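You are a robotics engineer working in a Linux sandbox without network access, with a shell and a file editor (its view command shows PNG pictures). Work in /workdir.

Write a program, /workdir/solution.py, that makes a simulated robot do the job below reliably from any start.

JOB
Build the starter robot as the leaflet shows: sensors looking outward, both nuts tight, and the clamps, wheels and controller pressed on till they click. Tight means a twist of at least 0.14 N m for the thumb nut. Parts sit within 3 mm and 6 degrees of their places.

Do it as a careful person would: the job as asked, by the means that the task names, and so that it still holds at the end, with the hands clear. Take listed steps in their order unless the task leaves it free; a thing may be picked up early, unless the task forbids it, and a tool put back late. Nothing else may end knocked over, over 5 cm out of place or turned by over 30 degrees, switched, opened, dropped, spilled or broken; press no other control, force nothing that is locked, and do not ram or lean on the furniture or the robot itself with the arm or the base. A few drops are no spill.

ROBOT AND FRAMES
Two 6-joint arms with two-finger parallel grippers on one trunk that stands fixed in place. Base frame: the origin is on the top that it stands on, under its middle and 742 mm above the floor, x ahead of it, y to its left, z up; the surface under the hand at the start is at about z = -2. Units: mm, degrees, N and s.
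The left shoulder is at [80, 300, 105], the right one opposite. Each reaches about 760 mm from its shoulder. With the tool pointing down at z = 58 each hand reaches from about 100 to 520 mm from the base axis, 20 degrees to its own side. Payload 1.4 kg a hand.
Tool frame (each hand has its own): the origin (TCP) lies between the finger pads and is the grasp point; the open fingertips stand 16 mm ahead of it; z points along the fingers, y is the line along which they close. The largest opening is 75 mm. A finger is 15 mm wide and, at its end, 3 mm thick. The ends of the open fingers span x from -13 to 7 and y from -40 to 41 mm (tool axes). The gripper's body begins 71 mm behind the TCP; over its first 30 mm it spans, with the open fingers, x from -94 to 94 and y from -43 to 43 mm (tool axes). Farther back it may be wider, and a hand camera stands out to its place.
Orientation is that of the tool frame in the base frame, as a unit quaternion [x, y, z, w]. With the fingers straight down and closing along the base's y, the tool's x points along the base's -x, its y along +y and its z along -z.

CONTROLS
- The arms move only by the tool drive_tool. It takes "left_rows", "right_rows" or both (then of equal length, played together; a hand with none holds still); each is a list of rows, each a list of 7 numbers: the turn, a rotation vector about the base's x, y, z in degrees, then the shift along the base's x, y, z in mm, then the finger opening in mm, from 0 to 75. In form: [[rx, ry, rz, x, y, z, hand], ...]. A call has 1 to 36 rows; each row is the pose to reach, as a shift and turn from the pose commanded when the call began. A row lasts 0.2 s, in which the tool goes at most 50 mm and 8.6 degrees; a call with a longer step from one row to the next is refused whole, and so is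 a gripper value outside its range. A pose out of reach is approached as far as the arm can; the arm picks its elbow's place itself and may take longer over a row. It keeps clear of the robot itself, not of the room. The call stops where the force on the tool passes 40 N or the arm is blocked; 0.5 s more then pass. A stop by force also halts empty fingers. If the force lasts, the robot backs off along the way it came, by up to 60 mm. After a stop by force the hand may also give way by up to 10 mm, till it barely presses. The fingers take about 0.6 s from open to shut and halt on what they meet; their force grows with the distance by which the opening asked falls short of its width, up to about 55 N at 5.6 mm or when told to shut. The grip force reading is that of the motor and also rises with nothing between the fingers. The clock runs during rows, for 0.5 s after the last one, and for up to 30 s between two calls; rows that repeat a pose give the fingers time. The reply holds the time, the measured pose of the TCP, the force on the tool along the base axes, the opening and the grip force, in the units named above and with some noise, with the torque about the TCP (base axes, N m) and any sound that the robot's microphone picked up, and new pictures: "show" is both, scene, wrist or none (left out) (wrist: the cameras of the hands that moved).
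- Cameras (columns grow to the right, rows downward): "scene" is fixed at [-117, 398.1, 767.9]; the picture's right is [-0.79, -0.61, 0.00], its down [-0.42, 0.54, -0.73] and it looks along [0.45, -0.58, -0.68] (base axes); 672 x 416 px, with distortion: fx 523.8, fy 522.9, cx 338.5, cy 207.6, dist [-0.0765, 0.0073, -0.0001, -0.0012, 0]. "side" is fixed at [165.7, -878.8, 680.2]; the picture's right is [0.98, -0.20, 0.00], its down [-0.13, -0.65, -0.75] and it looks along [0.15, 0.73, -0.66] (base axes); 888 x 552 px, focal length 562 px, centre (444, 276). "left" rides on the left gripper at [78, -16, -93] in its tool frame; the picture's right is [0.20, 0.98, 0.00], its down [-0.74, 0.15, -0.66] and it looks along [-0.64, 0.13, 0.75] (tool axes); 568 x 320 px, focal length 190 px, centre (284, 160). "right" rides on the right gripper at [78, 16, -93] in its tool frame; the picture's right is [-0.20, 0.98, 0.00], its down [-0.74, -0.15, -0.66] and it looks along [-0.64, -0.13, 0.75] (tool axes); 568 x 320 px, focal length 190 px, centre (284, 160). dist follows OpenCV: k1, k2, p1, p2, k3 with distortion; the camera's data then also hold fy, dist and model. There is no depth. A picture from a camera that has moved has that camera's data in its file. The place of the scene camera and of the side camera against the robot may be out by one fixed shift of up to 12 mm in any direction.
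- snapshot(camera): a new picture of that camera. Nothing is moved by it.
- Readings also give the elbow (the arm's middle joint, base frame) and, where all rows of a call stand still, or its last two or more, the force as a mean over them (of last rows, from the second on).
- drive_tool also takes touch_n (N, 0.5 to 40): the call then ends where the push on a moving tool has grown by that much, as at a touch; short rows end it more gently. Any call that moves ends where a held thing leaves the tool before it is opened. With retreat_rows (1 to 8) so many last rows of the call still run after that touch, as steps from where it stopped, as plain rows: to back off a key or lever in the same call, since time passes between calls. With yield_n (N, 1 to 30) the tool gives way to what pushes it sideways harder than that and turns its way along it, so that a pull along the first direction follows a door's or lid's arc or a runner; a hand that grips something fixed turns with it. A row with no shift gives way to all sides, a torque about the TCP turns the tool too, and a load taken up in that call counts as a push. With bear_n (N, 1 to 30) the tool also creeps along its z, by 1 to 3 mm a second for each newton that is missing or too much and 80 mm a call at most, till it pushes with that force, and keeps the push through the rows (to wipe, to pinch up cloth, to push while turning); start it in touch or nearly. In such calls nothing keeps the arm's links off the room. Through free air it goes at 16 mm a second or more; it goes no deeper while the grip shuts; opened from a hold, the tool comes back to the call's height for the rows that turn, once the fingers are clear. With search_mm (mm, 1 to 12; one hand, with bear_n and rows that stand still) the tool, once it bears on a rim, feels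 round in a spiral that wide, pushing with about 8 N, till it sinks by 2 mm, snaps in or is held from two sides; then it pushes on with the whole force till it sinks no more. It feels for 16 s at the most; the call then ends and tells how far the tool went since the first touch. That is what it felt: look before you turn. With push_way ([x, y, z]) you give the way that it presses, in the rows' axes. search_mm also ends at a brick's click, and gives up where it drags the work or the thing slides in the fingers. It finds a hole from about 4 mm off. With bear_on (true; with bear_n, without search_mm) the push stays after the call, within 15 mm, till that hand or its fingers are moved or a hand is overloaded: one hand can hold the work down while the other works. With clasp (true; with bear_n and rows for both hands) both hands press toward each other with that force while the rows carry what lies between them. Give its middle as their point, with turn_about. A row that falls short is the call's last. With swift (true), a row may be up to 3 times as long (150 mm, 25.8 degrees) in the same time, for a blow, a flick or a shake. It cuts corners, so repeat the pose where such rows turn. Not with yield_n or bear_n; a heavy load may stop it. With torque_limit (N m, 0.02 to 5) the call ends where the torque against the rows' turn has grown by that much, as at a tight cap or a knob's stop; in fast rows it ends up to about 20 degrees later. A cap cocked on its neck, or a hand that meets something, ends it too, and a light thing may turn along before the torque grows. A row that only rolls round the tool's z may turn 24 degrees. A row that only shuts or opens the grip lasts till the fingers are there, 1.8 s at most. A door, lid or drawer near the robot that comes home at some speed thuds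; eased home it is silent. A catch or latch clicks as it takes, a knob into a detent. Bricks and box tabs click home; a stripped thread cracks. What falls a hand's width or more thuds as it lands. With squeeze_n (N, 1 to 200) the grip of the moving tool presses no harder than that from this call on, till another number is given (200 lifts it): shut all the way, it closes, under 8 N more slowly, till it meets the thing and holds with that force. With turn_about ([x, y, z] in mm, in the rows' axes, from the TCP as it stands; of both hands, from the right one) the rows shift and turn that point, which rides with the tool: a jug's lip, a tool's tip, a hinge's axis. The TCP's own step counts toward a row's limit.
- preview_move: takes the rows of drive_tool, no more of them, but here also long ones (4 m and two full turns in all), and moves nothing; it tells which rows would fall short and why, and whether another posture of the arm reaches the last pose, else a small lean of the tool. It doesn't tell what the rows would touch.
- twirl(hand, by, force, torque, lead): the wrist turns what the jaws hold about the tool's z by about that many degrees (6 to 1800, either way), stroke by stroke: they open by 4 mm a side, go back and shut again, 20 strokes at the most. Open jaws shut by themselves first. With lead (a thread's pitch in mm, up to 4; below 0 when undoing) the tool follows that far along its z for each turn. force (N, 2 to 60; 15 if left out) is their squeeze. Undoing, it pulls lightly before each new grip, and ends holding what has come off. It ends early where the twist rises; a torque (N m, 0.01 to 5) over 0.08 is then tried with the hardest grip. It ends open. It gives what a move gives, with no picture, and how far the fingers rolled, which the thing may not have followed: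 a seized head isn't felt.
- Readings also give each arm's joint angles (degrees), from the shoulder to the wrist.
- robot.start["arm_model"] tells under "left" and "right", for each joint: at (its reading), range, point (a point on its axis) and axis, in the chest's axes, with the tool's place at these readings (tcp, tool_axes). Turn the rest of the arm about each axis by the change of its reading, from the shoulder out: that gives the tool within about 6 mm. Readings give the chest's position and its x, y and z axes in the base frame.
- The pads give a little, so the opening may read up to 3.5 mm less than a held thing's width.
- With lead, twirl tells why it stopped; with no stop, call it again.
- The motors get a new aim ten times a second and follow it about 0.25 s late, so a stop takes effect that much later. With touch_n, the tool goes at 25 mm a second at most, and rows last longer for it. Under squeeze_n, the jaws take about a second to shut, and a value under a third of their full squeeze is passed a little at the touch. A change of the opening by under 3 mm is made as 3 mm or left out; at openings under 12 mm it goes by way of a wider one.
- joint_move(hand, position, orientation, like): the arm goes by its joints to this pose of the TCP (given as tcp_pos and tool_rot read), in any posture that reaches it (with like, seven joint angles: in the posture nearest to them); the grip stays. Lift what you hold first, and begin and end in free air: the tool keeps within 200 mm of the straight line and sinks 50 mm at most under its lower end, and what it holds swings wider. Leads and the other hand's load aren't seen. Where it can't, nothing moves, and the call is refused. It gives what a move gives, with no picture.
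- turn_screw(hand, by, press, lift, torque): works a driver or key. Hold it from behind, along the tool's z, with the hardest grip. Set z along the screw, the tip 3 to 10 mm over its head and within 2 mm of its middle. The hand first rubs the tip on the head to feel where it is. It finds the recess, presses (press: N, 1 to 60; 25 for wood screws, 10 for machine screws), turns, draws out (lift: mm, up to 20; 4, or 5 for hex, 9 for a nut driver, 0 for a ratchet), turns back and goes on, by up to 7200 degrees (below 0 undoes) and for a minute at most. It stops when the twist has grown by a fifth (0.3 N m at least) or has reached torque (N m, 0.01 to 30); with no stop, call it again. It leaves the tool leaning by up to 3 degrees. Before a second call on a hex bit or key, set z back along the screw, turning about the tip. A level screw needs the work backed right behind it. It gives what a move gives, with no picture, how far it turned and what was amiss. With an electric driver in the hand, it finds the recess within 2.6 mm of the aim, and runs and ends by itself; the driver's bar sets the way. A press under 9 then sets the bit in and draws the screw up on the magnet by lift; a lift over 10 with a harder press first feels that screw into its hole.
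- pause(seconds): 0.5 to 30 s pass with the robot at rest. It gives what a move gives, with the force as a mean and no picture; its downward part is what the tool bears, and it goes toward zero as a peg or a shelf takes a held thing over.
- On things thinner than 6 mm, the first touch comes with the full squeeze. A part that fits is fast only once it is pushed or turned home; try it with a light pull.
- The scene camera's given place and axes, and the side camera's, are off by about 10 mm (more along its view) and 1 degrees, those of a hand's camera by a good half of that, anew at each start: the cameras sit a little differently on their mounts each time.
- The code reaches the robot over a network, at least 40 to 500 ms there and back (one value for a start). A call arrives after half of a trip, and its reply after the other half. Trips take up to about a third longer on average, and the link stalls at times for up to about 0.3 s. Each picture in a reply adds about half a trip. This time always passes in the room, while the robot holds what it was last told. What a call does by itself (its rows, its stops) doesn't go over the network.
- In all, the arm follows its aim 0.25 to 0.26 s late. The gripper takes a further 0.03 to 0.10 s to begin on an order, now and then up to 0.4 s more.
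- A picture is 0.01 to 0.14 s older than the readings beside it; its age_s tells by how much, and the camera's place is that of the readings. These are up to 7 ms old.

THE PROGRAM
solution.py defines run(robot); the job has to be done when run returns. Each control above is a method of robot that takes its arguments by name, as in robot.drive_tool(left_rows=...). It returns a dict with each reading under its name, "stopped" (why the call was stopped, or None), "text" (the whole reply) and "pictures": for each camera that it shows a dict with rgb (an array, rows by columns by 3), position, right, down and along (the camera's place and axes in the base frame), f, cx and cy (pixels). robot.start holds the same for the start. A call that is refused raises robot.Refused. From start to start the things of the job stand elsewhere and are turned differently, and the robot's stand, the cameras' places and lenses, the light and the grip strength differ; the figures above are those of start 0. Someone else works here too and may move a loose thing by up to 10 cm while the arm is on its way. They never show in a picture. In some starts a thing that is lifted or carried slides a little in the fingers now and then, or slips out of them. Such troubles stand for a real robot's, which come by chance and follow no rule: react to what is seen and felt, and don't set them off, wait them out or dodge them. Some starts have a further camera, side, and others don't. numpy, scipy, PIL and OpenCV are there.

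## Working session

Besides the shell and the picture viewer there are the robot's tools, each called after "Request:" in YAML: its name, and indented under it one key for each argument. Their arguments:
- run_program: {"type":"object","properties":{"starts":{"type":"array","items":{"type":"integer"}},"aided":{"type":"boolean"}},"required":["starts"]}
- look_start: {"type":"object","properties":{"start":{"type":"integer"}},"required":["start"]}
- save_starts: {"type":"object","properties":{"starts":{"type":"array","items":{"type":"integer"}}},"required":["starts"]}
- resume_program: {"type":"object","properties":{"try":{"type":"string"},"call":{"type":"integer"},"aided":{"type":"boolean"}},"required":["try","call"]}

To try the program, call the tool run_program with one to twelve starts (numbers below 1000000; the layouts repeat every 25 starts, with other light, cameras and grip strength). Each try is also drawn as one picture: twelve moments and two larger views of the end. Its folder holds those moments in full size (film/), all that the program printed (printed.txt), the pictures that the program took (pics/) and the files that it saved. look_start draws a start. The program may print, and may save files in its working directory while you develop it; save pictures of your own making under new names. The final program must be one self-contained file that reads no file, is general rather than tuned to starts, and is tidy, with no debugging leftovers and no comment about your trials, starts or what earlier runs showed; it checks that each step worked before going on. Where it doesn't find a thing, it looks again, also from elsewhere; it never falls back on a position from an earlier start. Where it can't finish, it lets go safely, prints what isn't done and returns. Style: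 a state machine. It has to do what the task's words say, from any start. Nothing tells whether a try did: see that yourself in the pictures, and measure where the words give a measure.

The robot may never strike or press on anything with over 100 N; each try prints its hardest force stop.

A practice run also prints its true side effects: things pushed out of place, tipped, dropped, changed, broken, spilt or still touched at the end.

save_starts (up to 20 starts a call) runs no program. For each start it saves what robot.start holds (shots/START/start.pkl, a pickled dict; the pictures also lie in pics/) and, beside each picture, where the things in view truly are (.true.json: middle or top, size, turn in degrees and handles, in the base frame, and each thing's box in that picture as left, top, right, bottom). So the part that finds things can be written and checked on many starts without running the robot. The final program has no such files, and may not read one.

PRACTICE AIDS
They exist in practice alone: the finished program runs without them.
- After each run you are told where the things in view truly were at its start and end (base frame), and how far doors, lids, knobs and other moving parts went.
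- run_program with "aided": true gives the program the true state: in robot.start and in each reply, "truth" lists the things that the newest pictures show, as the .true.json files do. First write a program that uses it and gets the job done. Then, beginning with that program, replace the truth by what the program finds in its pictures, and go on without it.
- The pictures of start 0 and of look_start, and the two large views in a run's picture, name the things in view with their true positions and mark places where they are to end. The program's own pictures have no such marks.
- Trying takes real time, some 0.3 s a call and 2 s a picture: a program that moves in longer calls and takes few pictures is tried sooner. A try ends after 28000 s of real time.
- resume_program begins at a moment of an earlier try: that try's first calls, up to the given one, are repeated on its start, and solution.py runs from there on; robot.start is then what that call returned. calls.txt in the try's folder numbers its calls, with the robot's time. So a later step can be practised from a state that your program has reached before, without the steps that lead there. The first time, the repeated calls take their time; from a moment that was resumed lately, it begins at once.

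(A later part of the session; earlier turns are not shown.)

View /workdir/runs/043_start0/film.png

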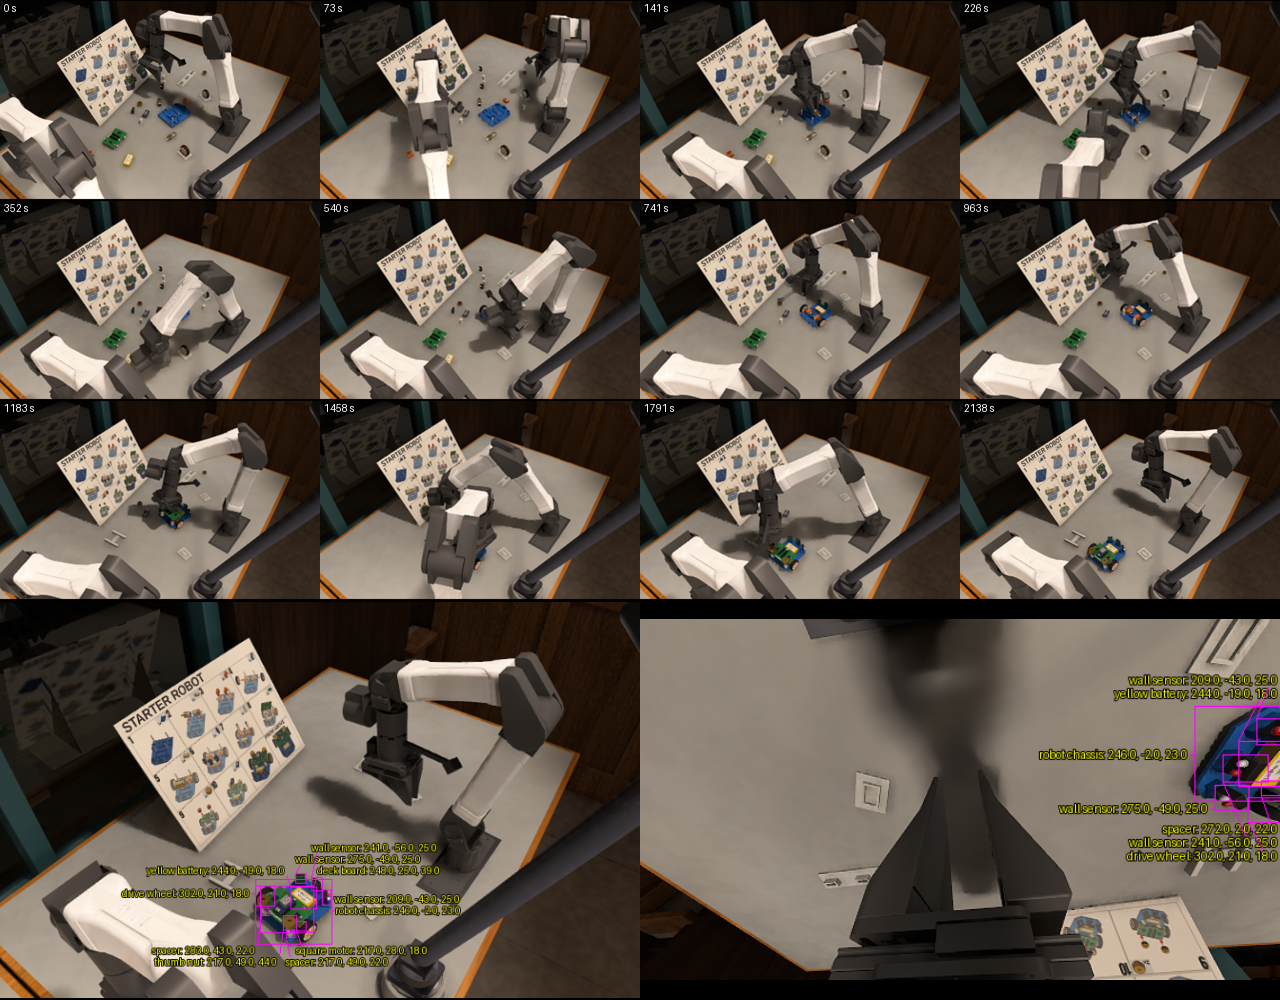

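```bash
cd /workdir && wc -l src/*.py dev/*.py && ls runs | tail -20
```

```text
   161 src/a_geometry.py
   125 src/b_solids.py
    73 src/c_shapes.py
   186 src/d_picture.py
    83 src/e_world.py
   163 src/f_kit.py
   141 src/g_arms.py
   198 src/h_room.py
   117 src/i_eyes.py
    44 src/ia_leaflet.py
   133 src/ia_spotting.py
   230 src/ib_survey.py
   268 src/j_plans.py
   282 src/k_skills.py
   128 src/l_fastening.py
   164 src/m_builder.py
    83 dev/aid.py
    26 dev/rec.py
  2605 total
040_start5
040_start6
040_start8
041_start6
042_start1
042_start10
042_start16
042_start3
043_start0
043_start13
043_start14
043_start19
043_start2
043_start20
043_start22
043_start24
043_start37
043_start4
043_start6
043_start8
```

```bash
cd /workdir && cat src/m_builder.py src/l_fastening.py
```

```text
# ------------------------------------------------------------------ the state machine

PARTS = [kind for kind in KINDS.values() if kind.pinches]
PATIENCE = 8


class Builder(Fastener):
    """Each state is a method that does one step and gives the next state."""

    def __init__(self, robot):
        super().__init__(robot)
        self.part = self.taking = self.putting = self.trouble = None

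    def build(self, state):
        while state:
            try:
                state = state()
            except (Trouble, ArithmeticError, LookupError, ValueError) as trouble:
                log("TROUBLE", repr(trouble), where(trouble))
                self.trouble = trouble
                if isinstance(trouble, Awkward) and self.slides < 3:
                    state = self.shift_chassis
                elif isinstance(trouble, Unhandy) and self.drags < 5:
                    state = self.draw_near
                else:
                    self.setbacks += 1
                    state = self.recover if self.setbacks < PATIENCE else self.finish

    def open_seats(self):
        """The empty seats of the leaflet's first step that is not done."""
        empty = [seat for seat in SEATS if not any(thing.seat is seat for thing in self.fitted)]
        return [seat for seat in empty if seat.kind is empty[0].kind]

    def orient(self):
        self.locate_leaflet()
        for arm in self.arms:
            self.leave_leaflet(arm)
        self.survey(PARTS, 36)
        self.refine_leaflet(0)
        return self.choose

    def choose(self):
        log("", save(self))
        seats = self.open_seats()
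        if any(thing not in self.things for thing in self.fitted) or not self.all_of(KINDS["chassis"]):
            return self.seek_chassis
        if not all(thing.home for thing in self.fitted):
            return self.fasten
        if not seats:
            return self.finish
        if all(thing.seat for thing in self.all_of(seats[0].kind)):
            return self.seek_part
        if self.setbacks in (2, 4, 6) and self.trouble:
            return self.put_aside
        self.part, self.taking, self.putting = self.plan(seats)
        return self.deliver if self.holder(self.part) else self.take

    def seek_chassis(self):
        self.survey([KINDS["chassis"]], 25)
        if self.lacking([KINDS["chassis"]]):
            raise Trouble("the chassis was not found")
        for thing in self.fitted:
            thing.place = self.chassis.place
        self.things += self.fitted
        return self.choose

    def seek_part(self):
        kind = self.open_seats()[0].kind
        self.survey([kind], 6)
        self.upset |= set(self.lacking([kind]))
        self.survey([kind], 25)
        if all(thing.seat for thing in self.all_of(kind)):
            raise Trouble(f"no {kind.name} was found")
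        return self.choose

    def take(self):
        self.pick(self.part, self.taking)
        return self.deliver

    def deliver(self):
        if self.putting.station.seat:
            self.fit(self.part, self.putting)
            if self.part.home:
                self.setbacks = self.slides = self.drags = 0
        else:
            self.set_down(self.part, self.putting)
        return self.choose

    def put_aside(self):
        """Empties the hands, so that a part can be taken afresh."""
        self.trouble = None
        for arm in self.arms:
            if arm.held:
                self.set_down(arm.held, self.plan_rest(arm))
        return self.choose

    def shift_chassis(self):
        self.slides += 1
        self.lift_hands()
        self.slide(*self.plan_slide())
        return self.choose

    def draw_near(self):
        self.drags += 1
        self.drag(self.trouble.thing, *self.plan_drag(self.trouble.thing))
        return self.choose

    def fasten(self):
        part = self.part = next(thing for thing in self.fitted if not thing.home)
        if part.tries > (1 if part.proud > part.seat.snug + 1.5 else 3):
            return self.take_out
        ways = {"motor": self.press_on, "clamp": self.press_on, "wheel": self.squeeze_on, "nut": self.screw_down, "controller": self.press_on}
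        ways.get(part.kind.name, self.press_again)(part)
        if not part.home:
            raise Trouble(f"the {part.kind.name} is not fast")
        self.setbacks = self.slides = self.drags = 0
        return self.choose

    def take_out(self):
        """Takes a part that has missed its seat off the chassis again."""
        part, stance = self.part, self.stance_at(self.part.kind, self.pose(self.part), self.part)
        self.fitted.remove(part)
        part.seat, part.place = None, self.world.new_place()
        self.world.put(part.place, self.pose(self.chassis), 2)
        self.pick(part, stance)
        return self.choose

    def recover(self):
        """Forgets what was lost and takes the hands up out of the work."""
        if isinstance(self.trouble, Lost):
            thing, arm = self.trouble.thing, self.holder(self.trouble.thing)
            if not arm or arm.gap < 6:
                self.forget(thing)
            if arm and arm.gap < 6:
                arm.held = None
                self.upset.add(thing.kind)
            if thing.seat:
                self.fitted.remove(thing)
                self.upset.add(thing.kind)
        self.lift_hands()
        return self.choose

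    def lift_hands(self):
        for arm in sorted(self.arms, key=lambda arm: arm.busy):
            if arm.tool[2, 3] < self.world.table + 85:
                arm.command, arm.busy = None, False
                arm.move(shift(z=10) @ arm.tool @ shift(z=arm.tool[2, 3] - self.world.table - 85), 8)

    def finish(self):
        """Puts down what is held, takes the hands clear of the work and tells what isn't done."""
        trouble = self.trouble
        for step in (self.lift_hands, self.put_aside, *(functools.partial(self.stand_back, arm) for arm in self.arms)):
            with contextlib.suppress(Trouble, ArithmeticError, LookupError, ValueError):
                step()
        left = [seat.kind.name for seat in SEATS if not any(thing.seat is seat and thing.home for thing in self.fitted)]
        print(f"Stopped because {trouble}. Not done: {', '.join(left)}." if left else "The starter robot is built.")

    def stand_back(self, arm):
        self.make_way(arm, self.middle(self.chassis)[None] + [(0, 0, 0), (0, 0, 100)])


def run(robot):
    builder = Builder(robot)
    builder.build(builder.orient)
# ------------------------------------------------------------------ making parts fast

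SNUG_TWIST, TIGHT_TWIST, THREAD = 0.11, 0.26, 6.05 * 360


class Fastener(Handler):
    def squeeze_on(self, wheel):
        """Presses a wheel home between its hub and the back of its motor."""
        motor = min((thing for thing in self.fitted if thing.kind is KINDS["motor"]), key=lambda thing: length(apart(thing.offset, wheel.offset)[3:]))
        stance = self.stance_at(AXLE_ENDS, self.pose(motor))
        arm = stance.arm
        self.straddle(self.chassis, stance, motor.offset)
        for force in (20, 35, 55):
            if not self.clicked:
                self.touch_look(arm, arm.grip(0, squeeze_n=force, show="wrist"))
                log("  squeezed", force, arm.gap, truth(self, wheel))
        width = arm.gap + 1
        self.release(arm, width)
        self.inspect(arm, wheel)
        if width < 46 and not wheel.home:
            raise Lost(wheel)

    def press_on(self, thing):
        """Presses a part from above with the shut fingertips till it clicks, or once if it has no catch."""
        top = shift(*carry(thing.offset, thing.kind.solid.middle)[:2], carry(thing.offset, thing.kind.solid.corners)[:, 2].max())
        stance, force = self.stance_at(FINGERTIPS, self.pose(self.chassis) @ top), 24
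        arm = stance.arm
        self.straddle(self.chassis, stance, top)
        lag = arm.lag
        for _ in range(3 if thing.seat.hold else 1):
            if not self.clicked:
                force = self.press(arm, thing.seat, lag, force)
                log("  pressed", round(force), to_step(inv(self.pose(self.chassis) @ top) @ arm.tool @ shift(z=16))[3:] + (0, 0, thing.proud), truth(self, thing))
        self.inspect(arm, thing)

    def press_again(self, thing):
        """Takes hold of a part that stands proud of its seat and presses it in."""
        stance = self.stance_at(thing.kind, self.pose(thing), thing)
        arm = stance.arm
        self.straddle(self.chassis, stance, between(thing.seat.pose, thing.offset, 0.7))
        lag = arm.lag
        arm.grip(0, squeeze_n=45)
        self.press(arm, thing.seat, lag, 0.9 * HARDEST if thing.seat.snug else 12)
        self.release(arm, stance.grasp.pinch.width)
        self.inspect(arm, thing)

    def bracing(self, helper, nut):
        """The stance in which the helper holds the chassis down and leaves the most room over the nut, or None."""
        middle, worker = self.middle(nut), self.other(helper)
        forearm = np.linspace(middle[:2], BASE[worker.hand][:2], 8)
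        stations = [Station(self, BRACE, self.pose(self.chassis) @ spot, self.obstacles()) for spot in BRACE_SPOTS]
        for station in stations:
            hull = (station.tools[..., :3, :3] @ HAND_POINTS[::3].T + station.tools[..., :3, 3:]).swapaxes(-1, -2) - middle
            near = np.hypot(length(hull[..., :2]), 3 * np.maximum(45 - hull[..., 2], 0)).min(-1)
            wrist = length((station.tools @ (-44, 0, -240, 1))[..., None, :2] - forearm).min(-1)
            crowding = np.maximum(125 - near, 0) / 2 + np.maximum(210 - wrist, 0) / 3
            station.surcharge([crowding if arm is helper else np.inf for arm in self.arms])
        stances = first_carry(stations, stations)[1]
        return stances and stances[0]

    def nut_tool(self, nut, angle):
        return self.pose(self.chassis) @ nut.seat.pose @ turn(z=-angle) @ ON_THREAD.tool

    def stroke(self, brace, nut):
        """The longest run of angles through which the hand that does not brace can turn the nut."""
        arm, obstacles, gap = self.other(brace.arm), self.obstacles(nut), ON_THREAD.pinch.gap
        helper = [(HAND, brace.station.pose @ brace.twin @ brace.grasp.tool)]

        def free(tool):
            return (joint_room(arm.joints_for(tool)) > 6 and self.clearance(arm, tool, gap, obstacles) > -1 and
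                    all(self.clearance(arm, tool @ shift(z=-back), gap, helper) > 12 for back in (0, HOVER)))

        marks = "".join("x" if free(self.nut_tool(nut, angle)) else "-" for angle in range(0, 360, 8))
        return 8 * np.arange(*max(re.finditer("x*", 2 * marks), key=lambda run: len(run[0])).span())

    def twist(self, arm, nut, angles):
        """Turns a nut through one stroke, in ever smaller steps as it comes down and grows tight, and lets go."""
        lag, angle, twists = arm.lag, angles[0], [0]
        arm.grip(0, squeeze_n=200)
        if abs(arm.gap - ON_THREAD.pinch.width) > 4:
            arm.grip(ON_THREAD.pinch.gap)
            raise Lost(nut) if self.setbacks else Trouble("the fingers missed the nut")
        while angle < angles[-1] and not nut.home:
            step = min(3 if nut.twist > SNUG_TWIST else max(THREAD - 150 - nut.screwed, 16), angles[-1] - angle)
            postures = [arm.joints_for(self.nut_tool(nut, mark)) for mark in np.linspace(angle, angle + step, int(step / 8.1) + 2)]
            arm.send([joints + lag + arm.strain(joints, self.middle(nut), (0, 0, -2)) for joints in postures])
            angle, nut.screwed, nut.twist = angle + step, nut.screwed + step, max(arm.torque[2], nut.twist - 0.02)
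            twists.append(arm.torque[2])
            nut.home = np.mean(twists[-2:]) > TIGHT_TWIST
        log("  twist", len(twists) - 1, np.mean(twists[-2:]))
        arm.send([arm.joints + lag], ON_THREAD.pinch.gap)

    def turn_back(self, arm, nut, angles):
        """Lifts the open fingers off a nut, turns them back to the start of their stroke and sets them on again."""
        over = shift(z=-15)
        marks = [arm.joints_for(arm.tool @ over)] + [arm.joints_for(self.nut_tool(nut, angle) @ over) for angle in angles[::-1]]
        marks = [joints for joints in marks[:-1] if joints[5] <= marks[0][5]] + marks[-1:]
        postures = arm.line(arm.tool @ over, 5) + [joints for pair in zip(marks, marks[1:]) for joints in postures_between(arm.hand, *pair, 48)]
        if self.touch_look(arm, arm.send(np.add(postures + marks[-1:], arm.free_lag), show="wrist"))[self.chassis] < 0.8 * SEEN:
            raise Trouble("the chassis gave way")
        arm.settle(self.nut_tool(nut, angles[0]) @ over, 4)
        arm.settle(self.nut_tool(nut, angles[0]), 2)
        log("    ", truth(self, nut))

    def screw_down(self, nut):
        """Turns a nut down stroke by stroke till it is tight, while the other hand holds the chassis."""
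        braces = filter(None, (self.bracing(arm, nut) for arm in self.arms))
        brace, angles = max(((brace, self.stroke(brace, nut)) for brace in braces), key=lambda way: len(way[1]), default=(None, []))
        log("brace", brace and (brace.arm.hand, round(brace.cost)), 8 * len(angles))
        if len(angles) < (12 if awkwardness(self.pose(self.chassis)) > 3 and self.slides < 2 else 5):
            raise Awkward("the two hands have no room at the nut")
        helper, arm = brace.arm, self.other(brace.arm)
        self.straddle(self.chassis, brace, inv(self.pose(self.chassis)) @ brace.station.pose)
        lag, helper.busy = helper.lag, True
        helper.ease(lag + helper.strain(helper.joints, carry(helper.tool, (0, 0, 16)), (0, 0, -18)))
        self.world.loosen(self.chassis.place, 2)
        self.straddle(self.chassis, Stance(None, arm, ON_THREAD, turn(z=-angles[0]), ON_THREAD.pinch.gap), nut.seat.pose)
        braced, most = helper.tool, max(nut.screwed, THREAD) + 360
        self.twist(arm, nut, angles)
        while not nut.home and nut.screwed < most and length(apart(braced, helper.tool)[3:]) < 12:
            self.turn_back(arm, nut, angles)
            self.twist(arm, nut, angles)
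        self.touch_look(arm, self.withdraw(arm))
        helper.ease(lag)
        self.touch_look(helper, self.withdraw(helper))
        helper.busy = False
```

```bash
cd /workdir && cat src/f_kit.py src/g_arms.py
```

```text
# ------------------------------------------------------------------ the kit: how its parts lie, are held and go together

PAD = 10.0


@dataclass(eq=False)
class Pinch:
    """Where the pads take a part: they close along the frame's y from so much room, and their tips keep over the floor."""
    frame: np.ndarray
    width: float
    cost: float = 0.0
    room: float = 14.0
    floor: float = 2.6

    @property
    def gap(self):
        return self.width + self.room


@dataclass(eq=False)
class Grasp:
    """A pinch and the tool's pose for it, in the part's frame."""
    pinch: Pinch
    tool: np.ndarray


@dataclass(eq=False)
class Kind:
    name: str
    count: int
    solid: Solid
    colours: list = field(default_factory=list)
    pinches: list = field(default_factory=list)
    twins: list = field(default_factory=lambda: [SAME])
    falls: list = field(default_factory=list)
    leans: dict = field(default_factory=lambda: {0: 0})
    easy_tilt: float = 20.0

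    def __post_init__(self):
        self.about_turn = shift(*self.solid.middle) @ turn(z=180) @ shift(*-self.solid.middle)
        self.skeleton = self.solid.skeleton(3 if self.solid.radius < 100 else self.solid.radius / 12)
        self.rests = [SAME] + [shift(*-carry(fall, self.solid.middle)[:2], -carry(fall, self.solid.corners)[:, 2].min()) @ fall
                               for fall in self.falls]
        self.grasps = [Grasp(pinch, pinch.frame @ turn(z=flip) @ turn(y=tilt) @ DOWN @ shift(z=-PAD))
                       for pinch in self.pinches for flip in (0, 180) for tilt in np.arange(-180, 180, 11.25)]

    def stands(self):
        """The rests in which the part may be put down, each with the leans from which it tips back into it."""
        axes = [pinch.frame[:3, 1] for pinch in self.pinches]
        return [(self.rests[index], {tuple(angle * axis) for angle in np.arange(-lean, lean + 1, 11.25) for axis in axes})
                for index, lean in self.leans.items()]

    def turned(self, pose):
        """By how many degrees a pose in the part's frame differs from the nearest of its twins."""
        return np.arccos(min(max(np.trace(pose @ twin) for twin in self.twins) / 2 - 1, 1)) / RAD

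    def period(self, rest):
        """The turn on the table after which a part that rests like this looks the same."""
        return 360 / sum((rest @ twin @ inv(rest))[2, 2] > 0.999 for twin in self.twins)


@dataclass(eq=False)
class Seat:
    """A part's pose on the chassis, and how far out of it, along way, it may land on rims and begins to bind."""
    kind: Kind
    pose: np.ndarray
    rims: tuple
    snug: float = 0.0
    hold: str = ""
    way: tuple = (0, 0, 1)
    wall: tuple = (0, 0, 0)
    slant: float = 0.0
    presses: int = 4

    @property
    def entry(self):
        return self.rims[0]

    @property
    def foot(self):
        """Where a push on the part passes into the chassis."""
        return np.r_[np.median(carry(self.pose, self.kind.skeleton), 0)[:2], carry(self.pose, self.kind.solid.corners)[:, 2].min() + 4]

    @property
    def push(self):
        """The way to push on the part: at the chassis' edge it slants inward, so as not to tip it."""
        return np.r_[-self.slant * unit(self.foot[:2]), -1]

    @property
    def short(self):
        """How far short of its seat the part is brought, if it is made fast in a step of its own."""
        return self.snug * (self.hold in ("hooks", "shaft", "thread"))


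@dataclass(eq=False)
class Thing:
    """A thing rides at offset on a place of the world, or in the tool of the arm that holds it."""
    kind: Kind
    place: np.ndarray
    offset: np.ndarray
    seat: Seat = None
    belief: float = 0.0
    lead: float = 0.0
    home: bool = False
    screwed: float = 0.0
    twist: float = 0.0
    tries: int = 0

    @property
    def proud(self):
        """How far it stands out of its seat."""
        return apart(self.seat.pose, self.offset)[3:] @ self.seat.way

    @property
    def sure(self):
        """Whether enough views agree that it is there, and on the way it lies."""
        return self.belief >= 1.5 and self.lead >= 0.2


def spins(axis, count, height=0.0):
    return [shift(z=height) @ turn(**{axis: 360 * index / count}) @ shift(z=-height) for index in range(count)]


ACROSS = turn(z=90)
KINDS = {kind.name: kind for kind in (
    Kind("chassis", 1, CHASSIS, [BLUE], [Pinch(shift(0, POSTS[0][1], PLATE + 23) @ ACROSS, 57, room=18)]),
    Kind("motor", 2, MOTOR, [BRASS, BRONZE], [Pinch(shift(z=15), 16), Pinch(shift(z=17) @ ACROSS, 36.3, 16, floor=11)], spins("x", 4, 8)),
    Kind("clamp", 2, CLAMP, [ORANGE], [Pinch(shift(-4, 0, 6.9) @ turn(y=-90), 23), Pinch(shift(-10.8, 0, 6.9) @ turn(y=-90) @ ACROSS, 13.8)],
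         spins("x", 2, 6.9), [turn(y=90), turn(y=-90), turn(x=90)],
         {0: 0, 1: 22.5}),
    Kind("wheel", 2, WHEEL, [BLACK], [Pinch(shift(z=24), 40), Pinch(shift(z=38) @ ACROSS, 12, 30)], spins("x", 24, 24), [SAME, turn(y=90), turn(y=-90)], {1: 0}),
    Kind("battery", 1, BATTERY, [YELLOW], [Pinch(shift(z=13.5), 22), Pinch(shift(z=13.5) @ ACROSS, 44, 10)], spins("z", 2), [turn(x=90), turn(x=180)]),
    Kind("sensor", 3, SENSOR, [BLACK, GREEN, RED], [Pinch(shift(z=20) @ ACROSS, 18), Pinch(shift(z=29), 8, 24, floor=23)],
         falls=[turn(x=-93), turn(x=70), turn(y=90), turn(y=-90)]),
    Kind("spacer", 4, SPACER, [CREAM], [Pinch(shift(z=21), 12)], spins("z", 24), [turn(x=90)], {0: 11.25}),
    Kind("deck", 1, DECK, [JADE], [Pinch(shift(z=21.5) @ ACROSS, 21), Pinch(shift(z=22), 34.8, 24)], falls=[SAME], leans={1: 0}),
    Kind("nut", 2, NUT, [BRASS], [Pinch(shift(z=12.5), 22)], spins("z", 24), [turn(x=180), turn(x=90)]),
    Kind("controller", 1, CONTROLLER, [NAVY], [Pinch(shift(0, -2, 18.8) @ ACROSS, 14, floor=12.6), Pinch(shift(z=12), 38, 10)],
         falls=[turn(y=180), turn(y=110), turn(y=-110)]),
    Kind("strip", 1, STRIP, [WHITE], twins=spins("z", 2)),
    Kind("wheel stand", 2, WHEEL_STAND), Kind("deck stand", 1, DECK_STAND), Kind("leaflet", 1, LEAFLET))}

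SIDES = ((1, SAME), (-1, turn(z=180)))
ON_PLATE = shift(z=PLATE)
SEATS = [
    *[Seat(KINDS["motor"], ON_PLATE @ shift(24 * side, AXLE) @ facing, (9.5, 6.8, 5), 2.8, wall=(-side, 0, 0), presses=2)
      for side, facing in SIDES],
    *[Seat(KINDS["clamp"], ON_PLATE @ shift(24 * side, AXLE, 9.6) @ turn(y=90) @ shift(z=-6.9), (16, 6.8), 4, "hooks") for side, _ in SIDES],
    *[Seat(KINDS["wheel"], ON_PLATE @ shift(53 * side, AXLE, -16) @ facing, (10,), 3, "shaft", (side, 0, 0)) for side, facing in SIDES],
    Seat(KINDS["battery"], ON_PLATE @ shift(0, -17.5, 1.4), (3,)),
    *[Seat(KINDS["sensor"], ON_PLATE @ slot, (7.9,), 5, slant=0.2) for slot in SLOTS],
    *[Seat(KINDS["spacer"], ON_PLATE @ shift(x, y), (37, 26) if y > AXLE else (30.7,)) for x, y in POSTS],
    Seat(KINDS["deck"], ON_PLATE @ shift(0, AXLE, 12), (13, 7)),
    *[Seat(KINDS["nut"], ON_PLATE @ shift(x, y, 26), (11.2,), 5.5, "thread") for x, y in POSTS[2:]],
    Seat(KINDS["controller"], ON_PLATE @ shift(0, AXLE + 1.2, 27.8), (6,), 4.5, "click")]
AXLE_ENDS = Kind("axle", 0, MOTOR, pinches=[Pinch(shift(10, 0, 16.2) @ ACROSS, 56, room=8, floor=PLATE + 10.2)])
FINGERTIPS = Kind("top of a part", 0, MOTOR, pinches=[Pinch(shift(z=9), 0, room=0)], twins=spins("z", 12), easy_tilt=2.5)
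BRACE = Kind("top of the chassis", 0, MOTOR, pinches=[Pinch(shift(z=11) @ turn(x=lean), 0, room=0) for lean in (0, 32, 50)], twins=spins("z", 18))
PAW = Kind("top of a loose part", 0, MOTOR, pinches=[Pinch(shift(z=10) @ turn(x=lean), 0, room=0) for lean in (0, 32, 48, 58)], twins=spins("z", 24))
ON_THREAD = Grasp(Pinch(SAME, 22, room=11), shift(z=14 + PAD) @ DOWN @ shift(1.3))
BRACE_SPOTS = [shift(x, -17, PLATE + height) for x, height in ((-33, 0), (-11, 16.4), (11, 16.4), (33, 0))]


# ------------------------------------------------------------------ moving one arm

READING_SIGNS = {"left": np.array([-1, 1, 1, 1, -1, -1]), "right": np.ones(6)}
STIFFNESS = np.array([80.0, 80, 80, 10, 10, 10])
STICKING = np.array([1.3, 1.3, 1.3, 3, 3, 3])
WIDE = 75.0


class Trouble(Exception):
    """A step did not work out."""


class Lost(Trouble):
    """A thing is not where it was thought to be."""

    def __init__(self, thing):
        super().__init__(f"the {thing.kind.name} is not where it was")
        self.thing = thing


class Unhandy(Trouble):
    """A part lies where no hand can take it."""

    def __init__(self, thing):
        super().__init__(f"no hand can take the {thing.kind.name}")
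        self.thing = thing


class Awkward(Trouble):
    """The chassis stands badly for the next step."""


class Arm:
    """One arm with its readings, its camera and what it holds. Poses given to it are true ones."""

    def __init__(self, hand, world, call):
        self.hand, self.world, self.call = hand, world, call
        self.joints = self.command = self.held = self.grasp = self.first_hold = None
        self.gap = self.opening = WIDE
        self.force, self.torque, self.free_lag = np.zeros(3), np.zeros(3), np.zeros(6)
        self.mount, self.busy = MOUNTS[hand], False

    def read(self, reply):
        angles = np.array(reply[self.hand + "_joint angles"])[[0, 1, 3, 4, 5, 6]] - (0, 0, 0, 0, 90, 0)
        pose = shift(*reply[self.hand + "_tcp_pos"])
        pose[:3, :3] = Rotation.from_quat(reply[self.hand + "_tool_rot"]).as_matrix()
        pose[:3, :3] = between(forward(self.hand, angles * READING_SIGNS[self.hand]), pose, 0.4)[:3, :3]
        joints = inverse(self.hand, pose)
        if self.joints is not None and np.abs(joints - self.joints).max() > 0.3:
            self.world.travel(self.hand, np.abs(joints - self.joints).max())
        self.joints, self.gap = joints, reply[self.hand + "_finger_gap"]
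        self.force = np.array(reply.get(self.hand + "_mean force", reply[self.hand + "_force"]))
        self.torque = np.array(reply[self.hand + "_torque"])

    @property
    def tool(self):
        return self.world.tool(self.hand, self.joints)

    @property
    def camera(self):
        return self.tool @ self.mount

    def joints_for(self, pose):
        return self.world.joints(self.hand, pose)

    @property
    def lag(self):
        """By how much the soft joints trail their command."""
        return np.zeros(6) if self.command is None else self.command - self.joints

    def send(self, commands, opening=None, show=None, **options):
        """One row for each commanded posture. An unknown command is first set to where the arm is."""
        if opening is not None:
            self.opening = float(np.clip(opening, 0, WIDE))
        if self.command is None:
            self.command = np.clip(self.joints, LOWEST + 1, HIGHEST - 1)
            pose = forward(self.hand, self.command)
            self.call("joint_move", hand=self.hand, position=pose[:3, 3].tolist(),
                      orientation=Rotation.from_matrix(pose[:3, :3]).as_quat().tolist())
        commands = np.clip(commands, LOWEST + 0.3, HIGHEST - 0.3)
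        for first in range(0, len(commands), 36):
            start, part = forward(self.hand, self.command), commands[first:first + 36]
            rows = [np.r_[apart(start, forward(self.hand, joints)), self.opening].tolist() for joints in part]
            if show and first + 36 >= len(commands):
                options["show"] = show
            self.command = None
            reply = self.call("drive_tool", **{self.hand + "_rows": rows}, **options)
            if reply["stopped"] or "out of reach" in reply["text"]:
                self.command = self.joints if "now the measured one" in reply["text"] else None
                break
            self.command = part[-1]
        return reply

    def play(self, postures, opening=None, **options):
        """Goes through the postures, leading the joints by as much as they trail now."""
        return self.send(np.add(postures, self.lag), opening, **options)

    def ease(self, lag, **options):
        """Takes back the push that has built up since the joints trailed by lag."""
        return self.send(postures_between(self.hand, self.joints + self.lag, self.joints + lag, 8), **options)

    def posture(self, pose):
        """The joints for a pose; where the arm's reach ends, the tool leans outward instead of falling short."""
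        outward = np.r_[unit(np.cross(pose[:3, 3] - BASE[self.hand], (0, 0, 1))), 0, 0, 0]
        for lean in range(30):
            joints = self.joints_for(moved(pose, lean * outward))
            if joints[2] > LOWEST[2] + 3 and joints[3] < HIGHEST[3] - 2:
                break
        return joints

    def line(self, goal, pace=20.0):
        """The postures on the straight way to goal, pace mm apart at most."""
        start = self.tool
        step = to_step(inv(start) @ goal)
        count = int(max(length(step[:3]) / min(8, pace / 2), length(step[3:]) / pace)) + 1
        return [self.posture(between(start, goal, (index + 1) / count)) for index in range(count)]

    def move(self, goal, pace=20.0, **options):
        """Goes straight to the goal, with no more lead than the joints need in free air."""
        postures, lag = self.line(goal, pace), np.clip(self.lag, self.free_lag - STICKING, self.free_lag + STICKING)
        return self.send(np.add(postures + postures[-1:] * ("show" in options), lag), **options)

    def settle(self, goal, tolerance=1.0):
        """Creeps up to the goal, again and again while the sticking joints leave the tool short of it; gives the miss."""
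        for count in range(5):
            miss = length(apart(self.tool, goal)[3:])
            if miss < tolerance or count == 4 or length(self.force) > 12:
                return miss
            self.move(goal, 3)

    def grip(self, opening, **options):
        return self.play([self.joints], opening, **options)

    def strain(self, joints, point, force, moment=(0, 0, 0)):
        """By how much to lead the soft joints so that the hand puts this force (N) and moment (N mm) on a point."""
        frames = joint_frames(self.hand, joints)
        point = carry(frames[-1] @ inv(self.world.tool(self.hand, joints)), point)
        torques = np.array([(np.cross(point - frame[:3, 3], force) + moment) @ frame[:3, axis] for frame, axis in zip(frames, AXES)])
        return torques / 1000 / STIFFNESS / RAD
```

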